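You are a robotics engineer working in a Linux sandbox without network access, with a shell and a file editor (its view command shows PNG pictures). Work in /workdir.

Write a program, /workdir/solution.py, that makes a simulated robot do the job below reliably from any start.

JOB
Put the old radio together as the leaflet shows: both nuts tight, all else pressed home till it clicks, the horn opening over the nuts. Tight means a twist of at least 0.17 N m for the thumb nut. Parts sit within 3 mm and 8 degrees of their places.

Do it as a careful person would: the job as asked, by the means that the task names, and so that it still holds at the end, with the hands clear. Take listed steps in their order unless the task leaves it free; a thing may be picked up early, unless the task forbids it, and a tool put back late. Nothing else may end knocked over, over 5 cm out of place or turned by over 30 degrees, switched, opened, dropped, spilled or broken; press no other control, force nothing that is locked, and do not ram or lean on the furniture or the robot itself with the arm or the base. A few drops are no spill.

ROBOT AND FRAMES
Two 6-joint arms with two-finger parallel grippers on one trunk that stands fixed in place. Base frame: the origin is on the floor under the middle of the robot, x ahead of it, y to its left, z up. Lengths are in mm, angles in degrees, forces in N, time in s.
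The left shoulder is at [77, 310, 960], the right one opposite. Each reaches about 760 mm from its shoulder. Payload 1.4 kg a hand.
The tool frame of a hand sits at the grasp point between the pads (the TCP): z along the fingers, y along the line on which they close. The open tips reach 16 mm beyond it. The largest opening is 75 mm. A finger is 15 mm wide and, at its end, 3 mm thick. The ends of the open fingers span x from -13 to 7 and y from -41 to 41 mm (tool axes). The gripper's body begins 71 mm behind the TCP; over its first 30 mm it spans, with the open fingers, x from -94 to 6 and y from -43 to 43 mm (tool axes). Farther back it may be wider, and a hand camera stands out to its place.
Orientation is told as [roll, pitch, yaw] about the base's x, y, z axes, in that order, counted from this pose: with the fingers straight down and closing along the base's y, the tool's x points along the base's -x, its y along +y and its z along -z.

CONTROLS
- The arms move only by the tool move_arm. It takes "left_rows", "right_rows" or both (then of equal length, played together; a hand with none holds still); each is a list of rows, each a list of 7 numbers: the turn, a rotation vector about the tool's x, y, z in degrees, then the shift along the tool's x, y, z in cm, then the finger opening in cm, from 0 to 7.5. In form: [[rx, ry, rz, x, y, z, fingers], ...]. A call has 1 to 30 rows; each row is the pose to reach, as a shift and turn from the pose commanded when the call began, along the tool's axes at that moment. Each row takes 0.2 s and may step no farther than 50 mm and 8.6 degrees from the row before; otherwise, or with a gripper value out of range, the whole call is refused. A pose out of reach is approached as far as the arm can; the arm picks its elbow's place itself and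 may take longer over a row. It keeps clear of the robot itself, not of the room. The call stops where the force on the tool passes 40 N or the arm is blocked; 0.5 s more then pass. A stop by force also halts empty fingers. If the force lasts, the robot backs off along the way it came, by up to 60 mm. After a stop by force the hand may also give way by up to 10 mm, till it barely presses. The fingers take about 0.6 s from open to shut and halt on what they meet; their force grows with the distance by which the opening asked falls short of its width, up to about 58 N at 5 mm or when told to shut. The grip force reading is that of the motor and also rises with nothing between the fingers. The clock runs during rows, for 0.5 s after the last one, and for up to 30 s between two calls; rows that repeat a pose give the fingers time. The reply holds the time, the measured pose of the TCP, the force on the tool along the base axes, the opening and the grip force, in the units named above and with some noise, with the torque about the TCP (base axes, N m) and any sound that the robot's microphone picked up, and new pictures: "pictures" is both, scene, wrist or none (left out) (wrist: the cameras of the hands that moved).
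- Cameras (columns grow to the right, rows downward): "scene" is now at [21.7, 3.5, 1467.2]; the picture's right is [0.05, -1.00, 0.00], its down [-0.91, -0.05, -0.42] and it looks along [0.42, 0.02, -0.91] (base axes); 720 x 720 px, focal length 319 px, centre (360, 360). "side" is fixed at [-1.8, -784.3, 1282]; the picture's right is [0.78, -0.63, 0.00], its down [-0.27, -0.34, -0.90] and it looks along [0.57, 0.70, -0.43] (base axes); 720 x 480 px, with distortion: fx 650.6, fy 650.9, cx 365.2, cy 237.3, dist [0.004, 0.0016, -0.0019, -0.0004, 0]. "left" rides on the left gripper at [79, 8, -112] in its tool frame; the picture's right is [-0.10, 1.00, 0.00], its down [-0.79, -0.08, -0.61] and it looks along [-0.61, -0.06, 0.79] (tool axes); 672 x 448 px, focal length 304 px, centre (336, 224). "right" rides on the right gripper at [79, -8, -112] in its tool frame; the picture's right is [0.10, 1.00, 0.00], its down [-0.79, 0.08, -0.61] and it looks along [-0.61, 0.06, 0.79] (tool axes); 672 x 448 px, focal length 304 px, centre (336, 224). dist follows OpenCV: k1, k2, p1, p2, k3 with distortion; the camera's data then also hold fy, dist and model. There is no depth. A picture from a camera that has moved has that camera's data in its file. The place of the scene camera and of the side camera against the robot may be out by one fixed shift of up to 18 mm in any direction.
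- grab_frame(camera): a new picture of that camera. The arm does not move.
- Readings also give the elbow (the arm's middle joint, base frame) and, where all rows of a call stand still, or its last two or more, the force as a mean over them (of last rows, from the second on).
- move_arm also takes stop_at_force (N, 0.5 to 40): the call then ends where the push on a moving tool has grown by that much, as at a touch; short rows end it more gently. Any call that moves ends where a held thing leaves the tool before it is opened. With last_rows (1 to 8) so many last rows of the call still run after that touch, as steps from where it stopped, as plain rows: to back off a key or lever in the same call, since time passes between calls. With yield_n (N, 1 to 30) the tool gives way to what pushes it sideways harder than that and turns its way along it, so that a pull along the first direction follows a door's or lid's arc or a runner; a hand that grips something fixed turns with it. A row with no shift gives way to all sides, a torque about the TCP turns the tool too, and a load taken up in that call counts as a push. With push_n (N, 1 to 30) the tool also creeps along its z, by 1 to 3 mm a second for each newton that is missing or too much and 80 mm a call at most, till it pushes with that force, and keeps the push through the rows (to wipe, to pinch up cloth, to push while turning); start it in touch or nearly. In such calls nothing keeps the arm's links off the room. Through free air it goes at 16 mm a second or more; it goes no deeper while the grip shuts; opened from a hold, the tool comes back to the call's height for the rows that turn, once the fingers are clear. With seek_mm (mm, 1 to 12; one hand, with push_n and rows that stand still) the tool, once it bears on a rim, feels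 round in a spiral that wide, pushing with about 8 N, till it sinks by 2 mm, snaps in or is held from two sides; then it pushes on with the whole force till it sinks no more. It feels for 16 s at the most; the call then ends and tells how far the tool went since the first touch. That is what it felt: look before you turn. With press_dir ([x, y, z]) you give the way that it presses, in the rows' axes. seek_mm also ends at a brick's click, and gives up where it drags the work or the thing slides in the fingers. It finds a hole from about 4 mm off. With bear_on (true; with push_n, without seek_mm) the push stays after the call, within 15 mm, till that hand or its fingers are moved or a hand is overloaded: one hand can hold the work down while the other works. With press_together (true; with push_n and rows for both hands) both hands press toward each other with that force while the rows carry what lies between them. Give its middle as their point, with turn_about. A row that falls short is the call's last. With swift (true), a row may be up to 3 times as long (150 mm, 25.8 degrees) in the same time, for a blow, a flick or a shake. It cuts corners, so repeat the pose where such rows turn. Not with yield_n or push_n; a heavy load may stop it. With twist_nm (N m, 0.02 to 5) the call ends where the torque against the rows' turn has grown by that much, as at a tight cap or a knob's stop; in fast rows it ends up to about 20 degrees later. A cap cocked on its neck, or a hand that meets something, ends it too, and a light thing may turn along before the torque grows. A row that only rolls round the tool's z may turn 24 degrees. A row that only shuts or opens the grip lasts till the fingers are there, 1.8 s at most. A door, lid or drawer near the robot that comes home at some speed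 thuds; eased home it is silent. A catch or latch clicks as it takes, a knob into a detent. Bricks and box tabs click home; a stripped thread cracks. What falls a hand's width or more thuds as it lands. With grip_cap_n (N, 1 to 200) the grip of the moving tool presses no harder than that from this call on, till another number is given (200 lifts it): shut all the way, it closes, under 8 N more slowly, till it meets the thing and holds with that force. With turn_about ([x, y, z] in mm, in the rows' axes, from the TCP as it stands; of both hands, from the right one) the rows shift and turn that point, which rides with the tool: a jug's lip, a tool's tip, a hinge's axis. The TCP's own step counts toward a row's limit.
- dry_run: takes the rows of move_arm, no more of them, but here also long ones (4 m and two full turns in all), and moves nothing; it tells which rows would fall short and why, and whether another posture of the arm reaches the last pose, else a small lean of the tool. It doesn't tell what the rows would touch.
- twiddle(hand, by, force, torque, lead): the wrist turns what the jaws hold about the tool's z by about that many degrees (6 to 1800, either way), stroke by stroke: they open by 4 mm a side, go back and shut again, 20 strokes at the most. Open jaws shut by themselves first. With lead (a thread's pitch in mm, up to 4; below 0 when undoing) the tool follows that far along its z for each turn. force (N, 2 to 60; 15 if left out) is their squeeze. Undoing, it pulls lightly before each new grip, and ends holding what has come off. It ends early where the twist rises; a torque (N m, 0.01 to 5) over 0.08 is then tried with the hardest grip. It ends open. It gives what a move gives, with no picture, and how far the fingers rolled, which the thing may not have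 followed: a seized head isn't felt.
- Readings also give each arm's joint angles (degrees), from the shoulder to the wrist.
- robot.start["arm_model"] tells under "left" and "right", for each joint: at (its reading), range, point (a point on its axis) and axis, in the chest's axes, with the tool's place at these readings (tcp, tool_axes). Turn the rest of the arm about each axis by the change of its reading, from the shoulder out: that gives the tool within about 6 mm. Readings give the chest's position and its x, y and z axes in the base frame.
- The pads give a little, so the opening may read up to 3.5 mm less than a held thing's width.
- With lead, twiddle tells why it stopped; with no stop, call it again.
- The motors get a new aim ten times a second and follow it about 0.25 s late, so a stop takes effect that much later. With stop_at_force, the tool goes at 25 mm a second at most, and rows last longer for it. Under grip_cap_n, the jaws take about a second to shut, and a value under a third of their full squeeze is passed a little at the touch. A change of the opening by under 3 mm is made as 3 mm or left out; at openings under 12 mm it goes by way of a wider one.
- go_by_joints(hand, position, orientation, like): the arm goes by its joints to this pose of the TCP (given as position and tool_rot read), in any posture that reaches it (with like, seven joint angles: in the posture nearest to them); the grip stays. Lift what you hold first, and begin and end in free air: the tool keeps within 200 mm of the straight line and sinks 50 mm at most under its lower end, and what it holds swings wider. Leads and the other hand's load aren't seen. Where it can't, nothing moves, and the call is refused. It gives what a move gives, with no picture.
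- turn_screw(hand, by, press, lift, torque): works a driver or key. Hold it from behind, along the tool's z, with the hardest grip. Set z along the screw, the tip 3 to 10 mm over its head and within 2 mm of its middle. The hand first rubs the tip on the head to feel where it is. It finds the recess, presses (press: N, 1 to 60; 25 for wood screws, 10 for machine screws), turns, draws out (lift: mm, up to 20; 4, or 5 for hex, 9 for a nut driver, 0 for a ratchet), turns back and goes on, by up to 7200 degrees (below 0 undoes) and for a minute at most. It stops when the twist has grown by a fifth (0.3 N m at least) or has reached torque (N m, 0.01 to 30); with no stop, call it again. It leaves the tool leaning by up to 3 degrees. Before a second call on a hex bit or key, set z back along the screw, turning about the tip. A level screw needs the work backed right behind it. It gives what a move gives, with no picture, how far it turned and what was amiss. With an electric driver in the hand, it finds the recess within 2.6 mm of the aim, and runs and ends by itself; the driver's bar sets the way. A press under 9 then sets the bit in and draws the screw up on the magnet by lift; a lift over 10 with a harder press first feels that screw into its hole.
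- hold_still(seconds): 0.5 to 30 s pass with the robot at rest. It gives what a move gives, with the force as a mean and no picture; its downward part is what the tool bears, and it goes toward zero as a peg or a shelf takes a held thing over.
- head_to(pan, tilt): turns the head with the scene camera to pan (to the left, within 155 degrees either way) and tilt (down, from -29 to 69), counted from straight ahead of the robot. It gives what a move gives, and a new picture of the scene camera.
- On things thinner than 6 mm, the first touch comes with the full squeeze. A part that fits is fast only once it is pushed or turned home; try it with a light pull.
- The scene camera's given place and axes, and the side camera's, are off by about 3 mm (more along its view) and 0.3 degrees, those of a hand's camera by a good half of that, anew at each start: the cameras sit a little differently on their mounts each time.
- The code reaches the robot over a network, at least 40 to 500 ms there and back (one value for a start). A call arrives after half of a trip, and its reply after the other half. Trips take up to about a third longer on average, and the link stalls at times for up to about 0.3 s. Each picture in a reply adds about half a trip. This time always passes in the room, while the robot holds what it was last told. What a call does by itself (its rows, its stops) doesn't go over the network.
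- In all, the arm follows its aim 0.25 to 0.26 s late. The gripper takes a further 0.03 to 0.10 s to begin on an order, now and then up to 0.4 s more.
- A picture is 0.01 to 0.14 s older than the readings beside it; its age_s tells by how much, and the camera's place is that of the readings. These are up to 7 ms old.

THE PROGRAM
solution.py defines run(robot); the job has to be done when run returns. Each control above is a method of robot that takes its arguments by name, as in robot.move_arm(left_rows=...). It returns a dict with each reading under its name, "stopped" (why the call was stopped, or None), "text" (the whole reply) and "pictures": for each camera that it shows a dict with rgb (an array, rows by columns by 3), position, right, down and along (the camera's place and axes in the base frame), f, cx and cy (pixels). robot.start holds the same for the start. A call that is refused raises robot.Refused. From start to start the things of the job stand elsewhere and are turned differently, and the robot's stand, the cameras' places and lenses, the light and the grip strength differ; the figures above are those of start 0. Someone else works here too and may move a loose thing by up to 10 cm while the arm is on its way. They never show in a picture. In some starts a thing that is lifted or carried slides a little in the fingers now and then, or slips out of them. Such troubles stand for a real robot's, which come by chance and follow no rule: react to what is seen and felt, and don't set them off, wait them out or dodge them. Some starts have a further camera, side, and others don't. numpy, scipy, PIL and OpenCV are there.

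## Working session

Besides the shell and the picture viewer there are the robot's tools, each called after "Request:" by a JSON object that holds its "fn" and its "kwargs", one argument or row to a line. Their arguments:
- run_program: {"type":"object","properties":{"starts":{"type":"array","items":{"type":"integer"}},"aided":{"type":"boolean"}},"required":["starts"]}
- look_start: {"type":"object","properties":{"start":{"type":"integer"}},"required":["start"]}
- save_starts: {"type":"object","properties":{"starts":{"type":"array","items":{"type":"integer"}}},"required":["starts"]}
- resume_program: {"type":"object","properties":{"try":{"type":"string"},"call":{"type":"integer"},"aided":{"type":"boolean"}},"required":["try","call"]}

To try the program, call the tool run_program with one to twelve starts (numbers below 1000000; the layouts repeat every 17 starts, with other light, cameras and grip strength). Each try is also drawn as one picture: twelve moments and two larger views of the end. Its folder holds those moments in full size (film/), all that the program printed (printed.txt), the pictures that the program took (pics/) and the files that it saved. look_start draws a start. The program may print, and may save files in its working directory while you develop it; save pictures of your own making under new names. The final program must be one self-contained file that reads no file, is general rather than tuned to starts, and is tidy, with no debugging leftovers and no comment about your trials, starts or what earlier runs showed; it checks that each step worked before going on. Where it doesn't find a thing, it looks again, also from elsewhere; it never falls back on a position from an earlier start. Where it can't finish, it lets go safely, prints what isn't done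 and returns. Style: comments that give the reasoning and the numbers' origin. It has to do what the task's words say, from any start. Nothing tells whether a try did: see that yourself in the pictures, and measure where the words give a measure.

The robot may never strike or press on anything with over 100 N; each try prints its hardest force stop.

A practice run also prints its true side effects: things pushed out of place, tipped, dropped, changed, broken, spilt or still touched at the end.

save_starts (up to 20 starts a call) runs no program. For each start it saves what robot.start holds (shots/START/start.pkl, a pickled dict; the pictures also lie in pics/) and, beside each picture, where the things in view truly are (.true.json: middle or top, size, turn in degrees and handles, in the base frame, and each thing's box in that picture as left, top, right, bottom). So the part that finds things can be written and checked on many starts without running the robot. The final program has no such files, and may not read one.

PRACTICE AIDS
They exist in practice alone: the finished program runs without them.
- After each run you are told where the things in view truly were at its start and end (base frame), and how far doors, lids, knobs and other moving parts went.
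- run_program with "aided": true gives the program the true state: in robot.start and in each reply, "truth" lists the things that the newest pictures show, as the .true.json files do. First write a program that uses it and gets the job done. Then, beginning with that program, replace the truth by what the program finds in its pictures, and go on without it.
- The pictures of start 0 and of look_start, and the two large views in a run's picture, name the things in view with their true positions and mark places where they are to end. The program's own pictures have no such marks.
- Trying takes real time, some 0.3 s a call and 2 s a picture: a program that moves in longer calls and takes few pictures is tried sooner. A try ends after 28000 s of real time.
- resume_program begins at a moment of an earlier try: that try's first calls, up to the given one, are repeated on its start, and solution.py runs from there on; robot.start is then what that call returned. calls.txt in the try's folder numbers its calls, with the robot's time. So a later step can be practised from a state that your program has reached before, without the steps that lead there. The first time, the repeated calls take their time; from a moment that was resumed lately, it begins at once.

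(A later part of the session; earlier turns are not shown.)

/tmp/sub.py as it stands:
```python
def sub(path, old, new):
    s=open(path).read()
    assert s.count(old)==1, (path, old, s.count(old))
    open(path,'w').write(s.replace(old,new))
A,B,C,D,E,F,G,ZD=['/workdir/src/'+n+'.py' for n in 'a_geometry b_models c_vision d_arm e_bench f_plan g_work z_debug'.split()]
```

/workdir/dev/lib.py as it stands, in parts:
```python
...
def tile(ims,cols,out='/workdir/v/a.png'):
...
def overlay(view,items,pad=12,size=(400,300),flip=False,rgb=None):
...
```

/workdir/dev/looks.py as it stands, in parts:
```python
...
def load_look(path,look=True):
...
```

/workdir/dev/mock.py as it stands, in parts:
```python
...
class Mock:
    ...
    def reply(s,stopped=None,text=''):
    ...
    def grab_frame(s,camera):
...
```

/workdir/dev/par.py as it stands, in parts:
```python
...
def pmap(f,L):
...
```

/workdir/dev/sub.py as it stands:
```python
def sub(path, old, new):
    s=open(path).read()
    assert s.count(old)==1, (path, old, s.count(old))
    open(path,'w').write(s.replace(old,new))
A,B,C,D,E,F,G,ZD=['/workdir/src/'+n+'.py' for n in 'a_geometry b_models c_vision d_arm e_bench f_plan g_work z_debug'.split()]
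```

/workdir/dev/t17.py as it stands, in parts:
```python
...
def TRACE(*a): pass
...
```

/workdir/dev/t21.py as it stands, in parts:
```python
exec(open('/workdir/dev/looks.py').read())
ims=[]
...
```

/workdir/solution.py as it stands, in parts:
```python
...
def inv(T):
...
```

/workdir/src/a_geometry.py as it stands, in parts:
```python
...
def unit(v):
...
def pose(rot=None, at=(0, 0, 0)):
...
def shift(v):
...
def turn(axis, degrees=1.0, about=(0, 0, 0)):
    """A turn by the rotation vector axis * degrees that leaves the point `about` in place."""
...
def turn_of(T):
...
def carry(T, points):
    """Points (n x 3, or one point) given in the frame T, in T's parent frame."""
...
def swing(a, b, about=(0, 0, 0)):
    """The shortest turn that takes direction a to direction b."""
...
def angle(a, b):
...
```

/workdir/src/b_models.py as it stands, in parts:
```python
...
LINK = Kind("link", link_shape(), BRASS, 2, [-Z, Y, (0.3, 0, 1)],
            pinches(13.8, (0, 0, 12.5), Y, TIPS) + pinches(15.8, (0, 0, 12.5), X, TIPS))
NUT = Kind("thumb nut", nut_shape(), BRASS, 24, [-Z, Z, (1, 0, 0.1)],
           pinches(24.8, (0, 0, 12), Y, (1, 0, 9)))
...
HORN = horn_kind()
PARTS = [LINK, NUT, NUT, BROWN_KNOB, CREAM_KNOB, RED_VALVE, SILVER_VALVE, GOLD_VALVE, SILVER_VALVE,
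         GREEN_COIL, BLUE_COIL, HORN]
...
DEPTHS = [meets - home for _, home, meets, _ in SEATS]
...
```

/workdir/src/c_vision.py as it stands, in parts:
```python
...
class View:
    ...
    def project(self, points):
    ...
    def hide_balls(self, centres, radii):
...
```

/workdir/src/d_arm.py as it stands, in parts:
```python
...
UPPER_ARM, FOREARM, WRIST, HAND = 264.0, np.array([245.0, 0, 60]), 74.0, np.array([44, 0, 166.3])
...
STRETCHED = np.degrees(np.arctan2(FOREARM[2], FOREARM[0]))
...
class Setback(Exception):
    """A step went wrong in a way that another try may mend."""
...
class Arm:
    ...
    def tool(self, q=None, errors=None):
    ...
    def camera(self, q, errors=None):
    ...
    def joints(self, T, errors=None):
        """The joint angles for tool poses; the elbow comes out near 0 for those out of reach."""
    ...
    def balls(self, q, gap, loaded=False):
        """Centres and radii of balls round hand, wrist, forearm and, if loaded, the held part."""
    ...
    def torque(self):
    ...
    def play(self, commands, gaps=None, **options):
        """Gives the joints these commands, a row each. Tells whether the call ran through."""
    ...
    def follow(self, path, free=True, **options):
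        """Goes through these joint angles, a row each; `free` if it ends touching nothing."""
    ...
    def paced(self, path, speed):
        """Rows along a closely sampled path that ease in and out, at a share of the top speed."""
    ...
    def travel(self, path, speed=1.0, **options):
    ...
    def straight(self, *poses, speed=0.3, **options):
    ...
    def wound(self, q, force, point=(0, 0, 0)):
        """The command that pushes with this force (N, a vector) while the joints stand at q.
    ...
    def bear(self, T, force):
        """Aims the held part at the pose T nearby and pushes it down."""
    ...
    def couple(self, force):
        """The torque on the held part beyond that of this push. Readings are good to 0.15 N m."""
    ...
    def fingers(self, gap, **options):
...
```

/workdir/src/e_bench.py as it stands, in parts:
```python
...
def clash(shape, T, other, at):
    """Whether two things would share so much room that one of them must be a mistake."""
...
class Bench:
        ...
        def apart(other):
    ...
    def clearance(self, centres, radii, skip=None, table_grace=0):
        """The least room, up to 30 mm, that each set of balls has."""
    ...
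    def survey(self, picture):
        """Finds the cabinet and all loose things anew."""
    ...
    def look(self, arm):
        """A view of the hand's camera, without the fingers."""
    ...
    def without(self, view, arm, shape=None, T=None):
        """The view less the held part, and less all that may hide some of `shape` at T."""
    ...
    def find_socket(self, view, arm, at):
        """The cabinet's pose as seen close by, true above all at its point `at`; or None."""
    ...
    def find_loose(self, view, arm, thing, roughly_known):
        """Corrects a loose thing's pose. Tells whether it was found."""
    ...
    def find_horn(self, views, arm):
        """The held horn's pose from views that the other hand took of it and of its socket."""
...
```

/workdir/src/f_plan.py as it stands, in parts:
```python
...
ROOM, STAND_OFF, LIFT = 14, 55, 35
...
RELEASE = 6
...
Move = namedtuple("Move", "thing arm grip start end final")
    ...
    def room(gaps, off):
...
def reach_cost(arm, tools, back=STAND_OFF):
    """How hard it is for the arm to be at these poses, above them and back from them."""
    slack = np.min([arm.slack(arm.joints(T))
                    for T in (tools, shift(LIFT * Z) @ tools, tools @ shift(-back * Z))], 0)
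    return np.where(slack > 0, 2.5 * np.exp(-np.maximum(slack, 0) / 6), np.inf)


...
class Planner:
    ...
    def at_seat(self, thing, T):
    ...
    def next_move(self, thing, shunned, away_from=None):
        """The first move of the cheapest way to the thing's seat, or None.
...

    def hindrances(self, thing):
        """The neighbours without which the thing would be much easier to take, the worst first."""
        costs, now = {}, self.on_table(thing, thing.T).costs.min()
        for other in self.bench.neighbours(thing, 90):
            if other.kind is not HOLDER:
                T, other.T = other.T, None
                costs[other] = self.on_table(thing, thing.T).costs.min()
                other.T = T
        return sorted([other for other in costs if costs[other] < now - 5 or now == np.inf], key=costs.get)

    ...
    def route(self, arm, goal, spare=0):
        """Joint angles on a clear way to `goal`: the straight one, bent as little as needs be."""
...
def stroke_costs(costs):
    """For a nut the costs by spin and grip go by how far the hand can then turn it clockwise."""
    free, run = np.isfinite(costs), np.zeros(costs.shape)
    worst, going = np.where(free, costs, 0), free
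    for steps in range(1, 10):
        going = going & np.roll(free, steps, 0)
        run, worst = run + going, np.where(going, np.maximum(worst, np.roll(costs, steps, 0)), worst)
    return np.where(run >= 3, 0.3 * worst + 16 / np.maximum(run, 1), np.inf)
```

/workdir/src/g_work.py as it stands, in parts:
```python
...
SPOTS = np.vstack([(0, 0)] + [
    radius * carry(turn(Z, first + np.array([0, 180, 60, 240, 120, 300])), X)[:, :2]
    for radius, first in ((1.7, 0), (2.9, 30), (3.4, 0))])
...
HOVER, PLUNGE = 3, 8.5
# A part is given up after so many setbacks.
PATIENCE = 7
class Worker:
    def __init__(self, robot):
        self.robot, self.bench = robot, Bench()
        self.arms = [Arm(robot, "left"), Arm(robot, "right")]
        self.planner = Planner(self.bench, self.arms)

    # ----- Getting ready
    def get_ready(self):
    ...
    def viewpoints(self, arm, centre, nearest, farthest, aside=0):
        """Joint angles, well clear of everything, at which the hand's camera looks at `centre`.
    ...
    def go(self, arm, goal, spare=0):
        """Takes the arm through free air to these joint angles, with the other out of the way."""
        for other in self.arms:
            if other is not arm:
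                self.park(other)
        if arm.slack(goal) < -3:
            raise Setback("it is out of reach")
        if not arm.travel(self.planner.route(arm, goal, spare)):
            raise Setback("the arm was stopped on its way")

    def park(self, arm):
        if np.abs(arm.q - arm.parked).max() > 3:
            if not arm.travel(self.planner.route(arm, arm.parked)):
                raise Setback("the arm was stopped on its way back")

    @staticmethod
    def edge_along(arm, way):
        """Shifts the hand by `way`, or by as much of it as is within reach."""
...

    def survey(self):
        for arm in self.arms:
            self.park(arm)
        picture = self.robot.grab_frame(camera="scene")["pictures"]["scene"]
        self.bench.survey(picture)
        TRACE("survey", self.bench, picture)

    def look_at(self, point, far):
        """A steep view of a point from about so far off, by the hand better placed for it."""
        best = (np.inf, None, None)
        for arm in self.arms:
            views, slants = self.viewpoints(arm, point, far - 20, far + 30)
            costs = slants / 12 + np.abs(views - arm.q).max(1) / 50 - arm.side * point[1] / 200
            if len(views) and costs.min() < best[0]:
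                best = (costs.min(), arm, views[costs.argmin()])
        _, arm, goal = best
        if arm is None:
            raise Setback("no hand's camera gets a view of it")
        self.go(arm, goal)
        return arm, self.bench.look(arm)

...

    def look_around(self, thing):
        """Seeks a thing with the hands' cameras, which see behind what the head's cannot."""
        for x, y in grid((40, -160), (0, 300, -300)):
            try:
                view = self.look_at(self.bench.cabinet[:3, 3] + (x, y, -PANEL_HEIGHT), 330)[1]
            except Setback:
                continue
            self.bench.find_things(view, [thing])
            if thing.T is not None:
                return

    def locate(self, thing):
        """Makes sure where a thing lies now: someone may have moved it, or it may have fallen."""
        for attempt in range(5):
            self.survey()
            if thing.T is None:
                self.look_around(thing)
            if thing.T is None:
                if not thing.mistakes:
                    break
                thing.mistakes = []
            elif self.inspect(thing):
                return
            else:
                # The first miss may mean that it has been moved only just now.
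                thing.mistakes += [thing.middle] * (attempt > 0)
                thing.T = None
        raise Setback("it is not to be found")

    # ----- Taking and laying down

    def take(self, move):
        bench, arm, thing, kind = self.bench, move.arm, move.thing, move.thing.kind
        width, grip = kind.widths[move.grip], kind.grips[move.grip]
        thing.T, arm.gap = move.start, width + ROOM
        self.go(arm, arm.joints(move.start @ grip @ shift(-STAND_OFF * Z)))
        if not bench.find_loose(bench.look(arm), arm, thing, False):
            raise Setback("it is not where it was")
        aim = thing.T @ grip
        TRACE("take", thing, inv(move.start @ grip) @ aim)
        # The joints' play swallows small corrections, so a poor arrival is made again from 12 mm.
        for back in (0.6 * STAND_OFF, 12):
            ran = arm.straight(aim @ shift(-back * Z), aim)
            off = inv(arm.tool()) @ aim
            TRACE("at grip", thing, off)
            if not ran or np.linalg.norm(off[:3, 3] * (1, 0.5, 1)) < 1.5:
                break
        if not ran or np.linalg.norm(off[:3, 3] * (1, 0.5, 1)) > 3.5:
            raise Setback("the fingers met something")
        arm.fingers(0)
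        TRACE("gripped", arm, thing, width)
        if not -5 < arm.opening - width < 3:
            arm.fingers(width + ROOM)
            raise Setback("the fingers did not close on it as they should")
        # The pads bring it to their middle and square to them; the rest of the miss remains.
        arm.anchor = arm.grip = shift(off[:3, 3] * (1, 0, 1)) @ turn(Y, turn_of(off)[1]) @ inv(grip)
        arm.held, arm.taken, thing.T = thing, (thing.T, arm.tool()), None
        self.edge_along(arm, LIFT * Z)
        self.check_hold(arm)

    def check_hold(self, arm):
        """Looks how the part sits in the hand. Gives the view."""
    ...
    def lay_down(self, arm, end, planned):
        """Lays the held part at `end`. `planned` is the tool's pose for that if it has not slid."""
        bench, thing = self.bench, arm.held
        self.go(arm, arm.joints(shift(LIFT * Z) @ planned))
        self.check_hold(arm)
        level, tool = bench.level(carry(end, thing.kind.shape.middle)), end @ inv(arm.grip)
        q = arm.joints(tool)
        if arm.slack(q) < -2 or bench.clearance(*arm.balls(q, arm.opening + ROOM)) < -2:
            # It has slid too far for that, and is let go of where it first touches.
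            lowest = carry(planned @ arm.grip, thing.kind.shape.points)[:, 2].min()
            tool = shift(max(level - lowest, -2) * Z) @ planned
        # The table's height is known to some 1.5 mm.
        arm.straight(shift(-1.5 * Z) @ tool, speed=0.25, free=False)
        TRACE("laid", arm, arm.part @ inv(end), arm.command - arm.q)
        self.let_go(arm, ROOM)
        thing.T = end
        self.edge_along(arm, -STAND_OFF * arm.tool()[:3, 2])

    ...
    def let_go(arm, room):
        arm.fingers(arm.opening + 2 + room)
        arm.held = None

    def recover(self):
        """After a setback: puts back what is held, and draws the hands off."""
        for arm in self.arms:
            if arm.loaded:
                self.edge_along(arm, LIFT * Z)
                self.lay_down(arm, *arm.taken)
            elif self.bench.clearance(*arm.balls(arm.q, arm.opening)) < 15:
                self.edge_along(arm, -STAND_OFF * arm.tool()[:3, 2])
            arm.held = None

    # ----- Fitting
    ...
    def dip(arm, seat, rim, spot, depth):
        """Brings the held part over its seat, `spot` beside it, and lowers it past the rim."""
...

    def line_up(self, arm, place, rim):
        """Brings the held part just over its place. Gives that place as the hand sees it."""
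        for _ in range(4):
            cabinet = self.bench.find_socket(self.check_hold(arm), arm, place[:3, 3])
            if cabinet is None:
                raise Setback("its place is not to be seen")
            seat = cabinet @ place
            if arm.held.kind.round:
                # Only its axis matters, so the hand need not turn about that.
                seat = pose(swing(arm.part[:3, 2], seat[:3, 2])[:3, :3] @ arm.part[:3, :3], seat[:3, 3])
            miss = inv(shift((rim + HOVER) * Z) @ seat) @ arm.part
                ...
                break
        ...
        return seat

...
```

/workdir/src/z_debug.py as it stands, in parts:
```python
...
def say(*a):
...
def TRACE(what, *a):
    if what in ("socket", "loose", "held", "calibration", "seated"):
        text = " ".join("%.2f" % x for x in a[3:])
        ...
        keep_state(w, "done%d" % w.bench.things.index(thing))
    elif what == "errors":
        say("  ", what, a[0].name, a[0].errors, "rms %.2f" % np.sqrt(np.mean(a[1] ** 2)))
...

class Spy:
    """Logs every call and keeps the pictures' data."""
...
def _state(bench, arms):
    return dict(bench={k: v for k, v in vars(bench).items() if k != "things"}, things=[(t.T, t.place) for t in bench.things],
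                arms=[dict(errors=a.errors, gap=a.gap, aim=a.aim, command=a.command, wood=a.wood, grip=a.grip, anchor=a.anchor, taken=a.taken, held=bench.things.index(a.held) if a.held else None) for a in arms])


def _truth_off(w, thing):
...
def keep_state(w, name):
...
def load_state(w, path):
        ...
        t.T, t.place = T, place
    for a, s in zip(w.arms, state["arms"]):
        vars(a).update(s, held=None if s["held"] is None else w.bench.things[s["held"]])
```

```bash
cd /workdir; python - <<'EOF'
exec(open('/workdir/dev/sub.py').read())
sub(F,'''    slack = np.min([arm.slack(arm.joints(T))
                    for T in (tools, shift(LIFT * Z) @ tools, tools @ shift(-back * Z))], 0)
    return np.where(slack > 0, 2.5 * np.exp(-np.maximum(slack, 0) / 6), np.inf)
''','''    q = np.array([arm.joints(T) for T in (tools, shift(LIFT * Z) @ tools, tools @ shift(-back * Z))])
    slack = arm.slack(q).min(0)
    # How many mm the arm could still stretch: near its full length a degree is worth very little.
    spare = 2 * UPPER_ARM * (1 - np.cos(np.radians(q[..., 2].min(0) - STRETCHED) / 2))
    costs = 2.5 * np.exp(-np.maximum(slack, 0) / 6) + 3 * np.exp(-spare / 10)
    return np.where(slack > 0, costs, np.inf)
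''')
sub(F,'''    def hindrances(self, thing):''','''    def turning_move(self, thing, shunned):
        """The best grip on a nut that sits on its stud."""
        stop = self.at_seat(thing, self.bench.cabinet @ thing.place)
        costs = stop.costs + shunned
        if not np.isfinite(costs.min()):
            raise Setback("no hand can turn it")
        hand, grip = np.unravel_index(costs.argmin(), costs.shape)
        T = stop.T @ NUT.spins[stop.spins[hand, grip]]
        return Move(thing, self.arms[hand], grip, T, T, True)

    def hindrances(self, thing):''')
sub(F,'''    for steps in range(1, 10):
        going = going & np.roll(free, steps, 0)
        run, worst = run + going, np.where(going, np.maximum(worst, np.roll(costs, steps, 0)), worst)
    return np.where(run >= 3, 0.3 * worst + 16 / np.maximum(run, 1), np.inf)''','''    for steps in range(1, 13):
        going = going & np.roll(free, steps, 0)
        run, worst = run + going, np.where(going, np.maximum(worst, np.roll(costs, steps, 0)), worst)
    # Spins are 15 degrees apart, the nut's flats 45.
    return np.where(run >= 3, 0.3 * worst + 6 / np.maximum(run // 3, 1), np.inf)''')

sub(G,'''        for other in self.arms:
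            if other is not arm:
                self.park(other)
        if arm.slack''','''        if not self.planner.other(arm).held:
            self.park(self.planner.other(arm))
        if arm.slack''')
sub(G,'''        if np.abs(arm.q - arm.parked).max() > 3:
            if not arm.travel(self.planner.route(arm, arm.parked)):
                raise Setback("the arm was stopped on its way back")
''','''        if not arm.away and not arm.travel(self.planner.route(arm, arm.parked)):
            raise Setback("the arm was stopped on its way back")
''')
s=open(G).read()
i=s.index('    def look_at(self');j=s.index('    def look_around(self')
s=s[:i]+'''    def look_at(self, point, far, slant=0):
        """A view of a point from about so far off and so aslant, by the hand better placed for it."""
        best = (np.inf, None, None)
        for arm in self.arms:
            views, slants = self.viewpoints(arm, point, far - 20, far + 30)
            costs = (np.abs(slants - slant) / 12 + np.abs(views - arm.q).max(1) / 50
                     - arm.side * point[1] / 200)
            if len(views) and costs.min() < best[0]:
                best = (costs.min(), arm, views[costs.argmin()])
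        _, arm, goal = best
        if arm is None:
            raise Setback("no hand's camera gets a view of it")
        self.go(arm, goal)
        return arm, self.bench.look(arm)

    def inspect(self, thing):
        """Takes a close look at a thing and its neighbours. Tells whether it is really there."""
        shape, neighbours = thing.kind.shape, self.bench.neighbours(thing, 45)
        # A tall thing that stands would hide its own foot from straight above.
        tall = shape.high[2] * thing.T[2, 2] > 70
        arm, view = self.look_at(thing.middle, 195 + 1.2 * shape.radius, 45 * tall)
        for other in neighbours:
            self.bench.find_loose(view, arm, other, True)
        if not self.bench.find_loose(view, arm, thing, True):
            return False
        for other in neighbours:
            if clash(shape, thing.T, other.kind.shape, other.T):
                other.T = other.known = None
        return True

'''+s[j:]
i=s.index('    def locate(self');j=s.index('    # ----- Taking and laying down')
s=s[:i]+'''    def locate(self, thing, just_laid):
        """Makes sure where a thing lies now: someone may have moved it, or it may have fallen."""
        for attempt in range(6):
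            if attempt or not just_laid:
                self.survey()
            if thing.known is not None and (attempt or thing.T is None):
                thing.T = thing.known
            if thing.T is None:
                self.look_around(thing)
            if thing.T is None:
                if not thing.mistakes:
                    break
                thing.mistakes = []
            elif self.inspect(thing):
                return
            else:
                # The first miss may mean that it has been moved only just now.
                thing.mistakes += [thing.middle] * (attempt > 0)
                thing.T, thing.known = None, None if thing.known is thing.T else thing.known
        raise Setback("it is not to be found")

'''+s[j:]
open(G,'w').write(s)
sub(G,"if not -5 < arm.opening - width < 3:","if not -5 < arm.opening - width < 4.5:")
sub(G,"        arm.held, arm.taken, thing.T = thing, (thing.T, arm.tool()), None\n","        arm.held, arm.taken = thing, (thing.T, arm.tool())\n        thing.T = thing.known = None\n")
sub(G,"        thing.T = end\n","        thing.T = thing.known = end\n")
s=open(G).read()
i=s.index('    def line_up(self')
s=s[:i]+'''    def watch_posts(self, arm, at):
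        """Two poses of the other arm from which its camera sees the held part's end and `at`."""
        bench, other, shape = self.bench, self.planner.other(arm), arm.held.kind.shape
        views = np.vstack([self.viewpoints(other, at + 15 * Z, 230, 330, 60)[0] for _ in range(4)])
        views = views[self.planner.apart(other, *other.balls(views, 75)) > 45]
        eyes = other.camera(views)[:, :3, 3]
        # Lines of sight to the near half of the socket's rim and to the plug above it.
        toward = unit((eyes - at) * (1, 1, 0))
        marks = np.stack([at + 27 * carry(turn(Z, degrees), toward) + height * Z
                          for degrees in (-80, 0, 80) for height in (4, 25)], 1)
        rays = marks[:, :, None] + np.linspace(0.04, 0.9, 20)[:, None] * (eyes[:, None] - marks)[:, :, None]
        clear = np.minimum(bench.clearance(rays, 0), self.planner.apart(other, rays, 0)) > 1
        costs = (4 * (~clear).mean(1) + np.linalg.norm(eyes - at, axis=1) / 150
                 + np.maximum(40 - angle(eyes - at, Z), 0) / 15)
        # Depth comes from the angle between the two.
        pairs = (costs[:, None] + costs + np.abs(views[:, None] - views).max(2) / 100
                 + 40 / (1 + np.minimum(angle(eyes[:, None] - at, eyes - at), 60)))
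        if len(views) < 2:
            raise Setback("the other hand gets no view of its place")
        TRACE("posts", len(views), pairs.min(), (eyes - at)[list(np.unravel_index(pairs.argmin(), pairs.shape))])
        return list(views[list(np.unravel_index(pairs.argmin(), pairs.shape))])

    def sight(self, arm, place, touching=False):
        """The poses of the held part's seat and of that part, as a camera sees them together."""
        bench, other = self.bench, self.planner.other(arm)
        if not arm.loaded:
            raise Setback("it slipped out of the fingers")
        if arm.held.kind is not HORN:
            view = bench.look(arm) if touching else self.check_hold(arm)
            cabinet = bench.find_socket(view, arm, place[:3, 3])
            if cabinet is None:
                raise Setback("its place is not to be seen")
            return cabinet @ place, arm.part
        # The horn's bell hides plug and socket from the hand that holds it.
        seat, views = bench.cabinet @ place, []
        self.posts, other.gap = self.posts[::-1] or self.watch_posts(arm, seat[:3, 3]), 75
        for post in self.posts:
            if np.abs(other.q - post).max() > 2:
                self.go(other, post)
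            view = bench.look(other)
            view.hide_balls(*arm.balls(arm.q, arm.opening))
            cabinet = bench.find_socket(bench.without(view, arm), other, place[:3, 3])
            if cabinet is None:
                raise Setback("its place is not to be seen")
            view = bench.without(view, other, HORN.shape, seat @ shift(-HORN.shape.middle + 25 * Z))
            view.T = bench.cabinet @ inv(cabinet) @ view.T
            views.append(view)
        part = bench.find_horn(views, arm)
        if part is None:
            raise Setback("its plug is not to be seen")
        return seat, part

    def line_up(self, arm, place, rim):
        """Brings the held part just over its place. Gives that place as the hand sees it."""
        for _ in range(4):
            seat, part = self.sight(arm, place)
            arm.grip = inv(arm.tool()) @ part
            if arm.held.kind.round:
                # Only its axis matters, so the hand need not turn about that.
                seat = pose(swing(part[:3, 2], seat[:3, 2])[:3, :3] @ part[:3, :3], seat[:3, 3])
            miss = inv(shift((rim + HOVER) * Z) @ seat) @ part
            TRACE("line up", arm, miss, inv(self.bench.cabinet @ place) @ seat)
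            q = arm.joints(shift(np.outer((0, rim), Z)) @ seat @ inv(arm.grip))
            if self.bench.clearance(*arm.balls(q, arm.opening)).min() < -4:
                raise Setback("it sits so in the fingers that they would hit the radio")
            if np.linalg.norm(miss[:3, 3]) < 3 and np.linalg.norm(turn_of(miss)) < 2:
                break
            self.dip(arm, seat, rim, (0, 0), 0)
        return seat

    def thread(self, arm, place, rim):
        """Gets the held part into its hole or onto its pin. Gives its seat as it was felt."""
        for k, spot in enumerate(SPOTS):
            # A miss may shift it in the fingers, the long horn most easily.
            if k % (2 if arm.held.kind is HORN else 4) == 0:
                if k:
                    self.dip(arm, seat, rim, (0, 0), 0)
                seat = self.line_up(arm, place, rim)
                TRACE("lined up", self, arm, seat, k)
            self.dip(arm, seat, rim, spot, PLUNGE)
            TRACE("dip", arm, seat, rim, spot)
            # Even on the rim the readings sink by 2 to 5 mm as the arm gives, so a camera decides.
            if (arm.part - seat)[2, 3] < rim - 2.5:
                arm.bear(pose(seat[:3, :3], [*arm.part[:2, 3], max(seat[2, 3], arm.part[2, 3] - 5)]), 3)
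                TRACE("light", arm, seat, rim, spot)
                seen_seat, seen = self.sight(arm, place, touching=True)
                TRACE("seen", (seen - seen_seat)[:3, 3] - rim * Z)
                if (seen - seen_seat)[2, 3] < rim - 4:
                    return pose(seat[:3, :3], [*arm.part[:2, 3], seat[2, 3]])
        raise Setback("it did not find its hole")

    @staticmethod
    def press_home(arm, seat, clicks):
        """Pushes harder and harder till it clicks. The task names 6 to 30 N."""
        for force in (6, 11, 16, 21, 26, 31, 36) if clicks else (6,):
            if "snap" in arm.heard or not arm.bear(seat, force):
                break
            TRACE("push", arm, seat, force)
            # A part that is held askew jams, so the hand gives way to the couple on it.
            seat = turn(2 * arm.couple(force), 1, seat[:3, 3]) @ seat
        for force in (3, 0):
            arm.bear(seat, force)
        TRACE("push", arm, seat, 0)
        if clicks and "snap" not in arm.heard:
            raise Setback("it did not click")

    def stroke(self, arm, thing, nut, grip):
        """The tool's poses, degree by degree, that turn a nut as far clockwise as there is room."""
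        tools = nut @ turn(Z, -np.arange(181)) @ grip
        q = arm.joints(tools[::5])
        free = (arm.slack(q) > -1) & (self.bench.clearance(*arm.balls(q, 25), thing) > -1)
        # Whole eighths of a turn, so that the fingers meet its flats again.
        span = 5 * (np.argmin(np.r_[free, False]) - 1) // 45 * 45
        if span < 45:
            raise Setback("the hand has no room to turn it")
        return tools[:span + 1]

    def start_nut(self, arm, place, rim):
        """Sets the held nut on its stud and turns it till the thread has taken it."""
        for spot in SPOTS[:9]:
            seat = self.line_up(arm, place, rim)
            TRACE("lined up", self, arm, seat, np.any(spot))
            self.dip(arm, seat, rim, spot, 3)
            nut = pose(seat[:3, :3], arm.part[:3, 3])
            tools = self.stroke(arm, arm.held, nut, inv(arm.grip))
            arm.bear(nut, 6)
            TRACE("push", arm, seat, 6)
            path = arm.paced(arm.joints(tools), 0.9)
            for rows in np.array_split(path, 2):
                arm.aim = rows[-1]
                arm.play(arm.wound(rows, -6 * Z))
            TRACE("push", arm, seat, "turned", len(tools))
            # A nut that has bitten follows a pull of 6 mm by some 2 mm, as the arm gives.
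            before = arm.tool()
            arm.straight(shift(6 * Z) @ before, free=False)
            TRACE("push", arm, seat, "pulled", (arm.tool() - before)[2, 3])
            if (arm.tool() - before)[2, 3] < 3.8:
                arm.straight(before, free=False)
                return len(tools)
            arm.travel(arm.joints(shift(7 * Z) @ tools[::-1]), 0.9)
        raise Setback("it does not take to its thread")

    @staticmethod
    def wring(arm, tools, slow):
        """Turns a nut along a stroke, the first `slow` degrees step by step.

        Gives how far it went and whether it is tight.
        """
        path, at = arm.joints(tools), 0
        while at < len(path) - 1:
            if at < slow:
                at += 1
                arm.follow(path[[at]], free=False)
            elif arm.travel(path[at:], free=False, twist_nm=0.15):
                at = len(path) - 1
            else:
                at = max(at, np.linalg.norm(turn_of(inv(tools) @ arm.tool()), axis=1).argmin())
                slow = at + 12
            TRACE("wring", at, arm, arm.torque, arm.reply[arm.name + "_ft_force"], arm.reply[arm.name + "_grasp_force"], arm.heard)
            if arm.torque[2] > TIGHT:
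                return at, True
        return at, False

    def tighten(self, move):
        """Runs a nut down its stud, stroke by stroke, till two grips in a row find it tight."""
        bench, arm, thing = self.bench, move.arm, move.thing
        place, grip, width = inv(bench.cabinet) @ move.end, NUT.grips[move.grip], NUT.widths[move.grip]
        arm.gap, phase, tight = width + RELEASE + 2, 0, 0
        self.go(arm, arm.joints(shift(LIFT * Z) @ move.end @ grip))
        for k in range(70):
            if k % 3 == 0 or phase:
                cabinet = bench.find_socket(bench.look(arm), arm, place[:3, 3])
                if cabinet is None:
                    raise Setback("its stud is not to be seen")
            nut = shift(max(THREAD - thing.turned / 360, 0) * Z) @ cabinet @ place
            tools = self.stroke(arm, thing, nut, grip)
            arm.straight(shift(14 * Z) @ tools[phase], tools[phase], speed=0.4)
            # So light a grip rides over the nut's corners before its thread could strip.
            arm.fingers(0, grip_cap_n=16)
            TRACE("regrip", k, arm, inv(bench.cabinet) @ cabinet, arm.reply[arm.name + "_ft_force"])
            gripped = abs(arm.opening - width) < 4
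            went, felt = self.wring(arm, tools[phase:], 12 * bool(tight)) if gripped else (0, False)
            thing.turned, phase = thing.turned + went, (phase + went) % 45
            tight = felt * (1 + (tight and went < 20))
            arm.fingers(width + RELEASE + 2, grip_cap_n=200)
            self.edge_along(arm, 14 * Z)
            TRACE("nut", self, arm, thing, tight)
            if not gripped:
                if arm.opening < 8:
                    thing.place = None
                raise Setback("the fingers did not close on it as they should")
            if tight == 2:
                return
            back = shift(14 * Z) @ tools[:np.linalg.norm(turn_of(inv(tools) @ arm.tool()), axis=1).argmin() + 1]
            arm.travel(arm.joints(back[::-1]), 2.2, swift=True)
        raise Setback("it does not get tight")

    def fit_in(self, move):
        bench, arm, thing = self.bench, move.arm, move.thing
        place, rim = inv(bench.cabinet) @ move.end, DEPTHS[bench.things.index(thing)]
        self.go(arm, arm.joints(shift((rim + 14) * Z) @ move.end @ thing.kind.grips[move.grip]))
        arm.heard, self.posts = "", []
        if thing.kind is NUT:
            thing.turned = self.start_nut(arm, place, rim)
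        else:
            self.press_home(arm, self.thread(arm, place, rim), clicks=thing.kind is not LINK)
        self.let_go(arm, RELEASE)
        thing.place = place
        self.edge_along(arm, 30 * (Z if thing.kind is NUT else -arm.tool()[:3, 2]))
        TRACE("fitted", self, arm, thing)

    def choose(self, thing, shunned):
        """The next move: of the thing itself, or of a neighbour that lies in its way."""
        if thing.place is not None:
            return self.planner.turning_move(thing, shunned[NUT])
        for other in self.planner.hindrances(thing):
            move = self.planner.next_move(other, shunned[other.kind], thing)
            if move:
                return move
        move = self.planner.next_move(thing, shunned[thing.kind])
        if move is None:
            for other in self.bench.things:
                other.T = other.known = None
            raise Setback("no hand can take it as it lies")
        return move

    def mount(self, thing):
        """Gets one part from wherever it lies into its place. Tells whether that worked."""
        shunned, setbacks = {kind: np.zeros((2, len(kind.grips))) for kind in PARTS}, 0
        just_laid = False
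        for _ in range(20):
            move = None
            try:
                self.recover()
                if thing.place is None:
                    self.locate(thing, just_laid)
                move, just_laid = self.choose(thing, shunned), False
                if thing.place is not None:
                    self.tighten(move)
                    return True
                self.take(move)
                if not move.final:
                    self.lay_down(move.arm, move.end, move.end @ move.thing.kind.grips[move.grip])
                    just_laid = True
                    continue
                self.fit_in(move)
                if thing.kind is not NUT:
                    return True
            except Setback as setback:
                print(f"{thing.kind.name}: {setback}")
                TRACE("SETBACK", setback)
                setbacks, just_laid = setbacks + (1 if move else 3), False
                if setbacks > PATIENCE:
                    break
                if move:
                    # The next try is to differ from this one.
                    grips = move.thing.kind.grips
                    off = inv(grips[move.grip]) @ grips
                    unlike = np.linalg.norm(off[:, :3, 3], axis=1) / 20 + np.linalg.norm(turn_of(off), axis=1) / 25
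                    shunned[move.thing.kind][self.arms.index(move.arm)] += 1.5 * np.exp(-unlike)
        return False
'''
open(G,'w').write(s)
sub(G,'''# A part is given up''','''# A nut bites 6.5 mm above its seat and goes down by 1 mm a turn. It needs 0.17 N m, and the
# wrist's friction falsifies the reading by up to 0.1.
THREAD, TIGHT = 6.5, 0.30
# A part is given up''')
sub(G,'''        self.planner = Planner(self.bench, self.arms)
''','''        self.planner, self.posts = Planner(self.bench, self.arms), []
''')
sub(G,'''                if arm.opening < 8:
                    thing.place = None
                raise''','''                thing.place = None if empty else thing.place
                raise''')
sub(G,'''            gripped = abs(arm.opening - width) < 4
''','''            gripped, empty = abs(arm.opening - width) < 4, arm.opening < 4
''')
# debug
sub(ZD,'"calibration", "seated"):','"calibration", "seated", "horn"):')
sub(ZD,'''    elif what == "errors":''','''    elif what == "nut":
        w, arm, thing, tight = a
        truth = []
        if tight or thing.turned > 1800:
            w.robot.grab_frame(camera=arm.name)
            truth = _truth_off(w, thing)
        say("  nut turned", thing.turned, "tight", tight, truth)
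    elif what == "errors":''')
sub(ZD,"things=[(t.T, t.place) for t in bench.things],","things=[(t.T, t.place) for t in bench.things], turned=[t.turned for t in bench.things],")
sub(ZD,'''    for a, s in zip(w.arms, state["arms"]):''','''    for t, turned in zip(w.bench.things, state.get("turned", [])):
        t.turned = turned
    for a, s in zip(w.arms, state["arms"]):''')
EOF
cat dev/mock.py
```

```text
"""crude kinematic stand-in for the robot, to catch slips of the pen: mock.py NN"""
import os,sys,glob,pickle,shutil,time,runpy
os.environ['OMP_NUM_THREADS']='1';os.environ['OPENBLAS_NUM_THREADS']='1'
exec(open('/workdir/dev/lib.py').read())
RGB=np.array([(200,160,110),(205,160,55),(45,42,42),(120,122,125),(190,60,60),(60,125,85),(60,100,170),(120,85,68),(225,215,185),(240,240,240),(70,68,70),(215,178,124)],float)
class Mock:
    class Refused(Exception): pass
    def __init__(s,n):
        d,p,truth=[a for a in scenes() if a[0][-2:]==n][0]
        s.cab,s.T=truth_poses(truth);s.rng=np.random.default_rng(1)
        class R: start={h+k:v for h in('left','right') for k,v in(('_tool_rot',[0,0,0]),('_position',[300,0,1000]))}
        s.arms={h:Arm(R,h) for h in('left','right')};s.q={h:a.parked*[.5,1,1,1,1,1] for h,a in s.arms.items()}
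        for a in s.arms.values(): a.errors[:6]=s.rng.normal(0,1.5,6);a.errors[9:12]=s.rng.normal(0,1,3)
        s.gap={h:75. for h in s.arms};s.held={};s.head=View(p).T;s.t=0;s.cmd={};s.turned={};s.start=s.reply()
    def reply(s,stopped=None,text=''):
        r=dict(stopped=stopped,text=text,t=s.t,pictures={})
        for h,a in s.arms.items():
            T=a.tool(s.q[h],np.zeros(15))
            r.update({h+'_position':T[:3,3].round(1).tolist(),h+'_tool_rot':Rotation.from_matrix((T@FINGERS_DOWN)[:3,:3]).as_euler('xyz',degrees=True).round(1).tolist(),h+'_finger_gap':s.gap[h],h+'_ft_force':[0,0,0],h+'_wrist_torque':[0,0,0],h+'_grasp_force':0})
        return r
    def render(s,T,G,f,w,h):
        v=View(dict(rgb=np.zeros((h,w,3),np.uint8),f=f*2,cx=w,cy=h),T);px=np.stack(np.meshgrid(np.arange(2*w),np.arange(2*h)),-1)
        P=v.on_level(px,740);on=(P[...,0]>s.cab[0,3]-245)&(P[...,0]<950)&(np.abs(P[...,1]-s.cab[1,3])<600)
        im=np.where(on[...,None],RGB[0],(130,128,125)).astype(np.uint8);A=[]
        for sh,t in [(CABINET,s.cab)]+[(k.shape,t) for k,t in zip(KINDS,s.T)]:
            face=((carry(inv(t),v.eye)-sh.points)*sh.normals).sum(1)>0;uv,d=v.project(carry(t,sh.points[face]));ok=(d>30)&(uv>0).all(1)&(uv<(2*w,2*h)).all(1)
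            A.append(np.c_[uv,d,np.full(len(d),sh.fine),RGB[sh.colours[face]]*(.85+.15*(sh.normals[face]@t[2,:3]))[:,None]][ok])
        A=np.vstack(A);A=A[np.argsort(-A[:,2])]
        for u,vv,d,fi,r,g,b in A.tolist(): cv2.circle(im,(int(u*8),int(vv*8)),int(8*.66*fi*2*f/d),(r,g,b),-1,8,3)
        im=cv2.resize(im,(w,h),interpolation=cv2.INTER_AREA)
        return dict(rgb=im,f=f,cx=w/2,cy=h/2,position=G[:3,3],right=G[:3,0],down=G[:3,1],along=G[:3,2])
    def grab_frame(s,camera):
        if camera=='scene': p=s.render(s.head,s.head,319,720,720)
        else: a=s.arms[camera];p=s.render(a.camera(s.q[camera]),a.camera(s.q[camera],np.zeros(15)),304,672,448)
        return dict(pictures={camera:p},text='taken',stopped=None)
    def head_to(s,pan,tilt): return dict(s.reply(),pictures=s.grab_frame('scene')['pictures'])
    def hold_still(s,seconds): return s.reply()
    def move_arm(s,left_rows=None,right_rows=None,swift=False,**kw):
        h='left' if left_rows else 'right';rows=np.array(left_rows or right_rows);a=s.arms[h];assert len(rows)<=30 and (rows[:,6]<=7.5).all() and (rows[:,6]>=0).all()
        M=np.concatenate([pose()[None],shift(rows[:,3:6]*10)@turn(rows[:,:3])]);k=3 if swift else 1
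        assert np.linalg.norm(np.diff(M[:,:3,3],axis=0),axis=1).max()<=50*k and np.linalg.norm(turn_of(inv(M[:-1])@M[1:]),axis=1).max()<=8.6*k
        z=np.zeros(15);C=a.tool(s.cmd.get(h,s.q[h]),z);s.t+=.2*len(rows)+.8;heard=None
        for m,row in zip(M[1:],rows):
            before=a.tool(s.q[h]);s.cmd[h]=a.joints(C@m,z);s.q[h]=np.clip(s.q[h],s.cmd[h]-JOINT_PLAY,s.cmd[h]+JOINT_PLAY);g=row[6]*10;tool=a.tool(s.q[h])
            if h in s.held:
                i,G,w=s.held[h];was=before@G;now=tool@G
                n=min(range(12),key=lambda n:np.linalg.norm((carry(s.cab,SEATS[n][:3,3])-was[:3,3])[:2])+99*(PARTS[n] is not PARTS[i]));seat=s.cab@SEATS[n]
                if g<w and np.linalg.norm((seat-was)[:2,3])<4 and was[2,3]<seat[2,3]+DEPTHS[n]+1:
                    floor=seat[2,3]
                    if PARTS[i] is NUT:
                        d=-turn_of(now@inv(was))[2];s.turned[i]=s.turned.get(i,0)+d
                        floor+=max(0,7-s.turned[i]/100)
                        if s.turned[i]>700: now=turn(Z,2.5,now[:3,3])@now
                    if now[2,3]<floor:
                        if now[2,3]<floor-14 and i not in s.turned and i>2: heard='snap';s.turned[i]=1
                        tool=pose(levelled(now)[:3,:3],np.r_[seat[:2,3],floor])@inv(G);s.q[h]=a.joints(tool)
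                s.T[i]=tool@G
                if os.environ.get('V') and i==0: print(s.T[i][:3,2:].T.ravel(),now[:3,2:].T.ravel(),(a.tool(s.q[h])@G)[:3,2],s.q[h])
                if g>w: del s.held[h];s.T[i]=was
                else: g=w-1
            elif g<s.gap[h]-3:
                for i,k in enumerate(PARTS):
                    P=carry(inv(tool)@s.T[i],k.shape.points);P=P[(P[:,2]<16)&(P[:,2]>-20)&(P[:,0]<7)&(P[:,0]>-1-.85*(16-P[:,2]))&(np.abs(P[:,1])<s.gap[h]/2+1)]
                    if len(P)>5 and np.ptp(P[:,1])>g:
                        w=np.ptp(P[:,1]);s.held[h]=(i,shift(-(P[:,1].max()+P[:,1].min())/2*Y)@inv(tool)@s.T[i],w);g=w-1;break
            s.gap[h]=g
        r=s.reply()
        if heard: r['heard']=heard
        return r
d='/tmp/mock'+sys.argv[1]+('_start'+sys.argv[2] if sys.argv[2:] else '');shutil.rmtree(d,ignore_errors=True);os.makedirs(d);m=Mock(sys.argv[1]);os.chdir(d)
runpy.run_path('/workdir/solution.py')['run'](m)
print('done',m.t)
```

```bash
cd /workdir; python - <<'EOF'
exec(open('/workdir/dev/sub.py').read())
sub(G,'''self.viewpoints(other, at + 15 * Z, 230, 330, 60)[0]''','''self.viewpoints(other, at + 15 * Z, 220, 330)[0]''')
sub(G,'''self.watch_posts(arm, seat[:3, 3]), 75''','''self.watch_posts(arm, socket), 75''')
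sub(G,'''        seat, views = bench.cabinet @ place, []
''','''        socket, views = carry(bench.cabinet, (*place[:2, 3], 0)), []
''')
sub(G,'''HORN.shape, seat @ shift(-HORN.shape.middle + 25 * Z))''','''HORN.shape, shift(socket + 5 * Z - HORN.shape.middle))''')
sub(G,'''            raise Setback("its plug is not to be seen")
        return seat, part''','''            raise Setback("its plug is not to be seen")
        return bench.cabinet @ place, part''')
sub(G,'''        if len(views) < 2:
            raise Setback("the other hand gets no view of its place")
''','')
sub(G,'''        eyes = other.camera(views)[:, :3, 3]
''','''        if len(views) < 2:
            raise Setback("the other hand gets no view of its place")
        eyes = other.camera(views)[:, :3, 3]
''')
sub(G,'''        bench, other, shape = self.bench, self.planner.other(arm), arm.held.kind.shape
''','''        bench, other = self.bench, self.planner.other(arm)
''')
sub(G,'''    def survey(self):
        for arm in self.arms:
            self.park(arm)
''','''    def survey(self, afresh=False):
        for arm in self.arms:
            self.park(arm)
        for thing in self.bench.things * afresh:
            thing.T = thing.known = None
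''')
sub(G,'''            for other in self.bench.things:
                other.T = other.known = None
            raise''','''            # What seems to be in the way may be a mistake.
            self.survey(afresh=True)
            raise''')
sub(G,'''            elif self.bench.clearance(*arm.balls(arm.q, arm.opening)) < 15:
                self.edge_along(arm, -STAND_OFF * arm.tool()[:3, 2])
            arm.held = None
''','''                continue
            if arm.gap == 0:
                self.let_go(arm, RELEASE)
            if self.bench.clearance(*arm.balls(arm.q, arm.opening)) < 15:
                self.edge_along(arm, -STAND_OFF * arm.tool()[:3, 2])
''')
sub(G,"        arm.fingers(arm.opening + 2 + room)\n","        arm.fingers(arm.opening + 2 + room, grip_cap_n=200)\n")
s=open(G).read()
s+='''
    def stand_down(self):
        """Leaves both hands empty and clear of the table."""
        for _ in range(3):
            try:
                self.recover()
                for arm in self.arms:
                    self.park(arm)
                return
            except Setback as setback:
                print(f"drawing back: {setback}")


def run(robot):
    worker, done = Worker(robot), 0
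    try:
        worker.get_ready()
    except Setback as setback:
        print(setback)
    else:
        # The leaflet's order is kept, so a part that fails ends the work.
        while done < len(PARTS) and worker.mount(worker.bench.things[done]):
            done += 1
    if worker.bench.cabinet is not None:
        worker.stand_down()
    left = ", ".join(kind.name for kind in PARTS[done:])
    print(f"Not fitted: {left}." if left else "The radio is put together.")
'''
open(G,'w').write(s)
EOF
cat > dev/x6.py <<'EOF'

PATIENCE = 3


def run(robot):
    w = Worker(Spy(robot))
    w.get_ready()
    keep_state(w, "ready")
    for n, thing in enumerate(w.bench.things[:12]):
        say("STEP", n, thing.kind.name)
        say("RESULT", n, w.mount(thing))
    w.stand_down()
    w.survey()
EOF
python dev/t6.py
```

```text
_start10 True 2.2 8.6 
_start15 True 2.4 10.0 
_start17 True 1.7 7.6  coil holder[ -83. -621.    0.]
_start18 True 1.9 7.8  silver valve[-6.  2. -0.] blue coil[ 14. -19. -10.]
_start19 True 1.6 7.6  blue coil[24. -4. -0.]
_start20 True 1.5 7.9 
_start22 True 1.7 7.6 
_start21 True 2.1 9.5 
_start23 True 1.9 7.3 
_start24 True 1.7 8.7 
_start25 True 1.7 9.4 
_start26 True 1.7 9.1 
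_start28 True 1.7 8.0  green coil[ 18. -17.  -7.]
_start29 True 1.9 8.1 
_start31 True 1.8 8.0 
_start33 True 1.8 7.5 
```

```bash
cd /workdir; cat > dev/t22.py <<'EOF'
import os;os.environ['OMP_NUM_THREADS']='1';os.environ['OPENBLAS_NUM_THREADS']='1'
exec(open('/workdir/dev/looks.py').read());from par import pmap
cv2.setNumThreads(0)
L=[]
def TRACE(*a):
    if a[0]=='loose': L.append(a)
def one(f):
    b,a,v,truth=load_look(f);out=[]
    for i in (6,8):
        t=b.things[i]
        if a.held is t or t.T is None: continue
        px,dep=v.project(t.middle)
        if not(20<dep<330 and 40<px[0]<630 and 40<px[1]<410): continue
        L.clear();ok=b.find_loose(v,a,t,True)
        best=max(L,key=lambda l:l[6])
        tr=min((np.array(x['centre'])-t.middle+[0,0,b.table-740] for x in truth if 'valve' in x['name']),key=lambda d:np.linalg.norm(d))
        im=np.ascontiguousarray(overlay(best[1],[(t.kind.shape,t.T)],pad=25,size=(260,260),flip=True))
        cv2.putText(im,'%s %s %d %s f%.2f s%.2f %.0f'%(f[-16],f[-8:-4],i,ok,*best[4:7]),(2,11),0,.38,(255,255,0));cv2.putText(im,str(tr.round()),(2,24),0,.38,(255,255,0));out.append(im)
    return out
F=['/workdir/runs/015_start0/looks/%04d.pkl'%n for n in (263,265,269,278,286,351)]+['/workdir/runs/015_start8/looks/%04d.pkl'%n for n in (216,330,339,420)]
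tile(sum(pmap(one,F),[]),5)
EOF
python dev/t22.py
```

```text
(no output)
```

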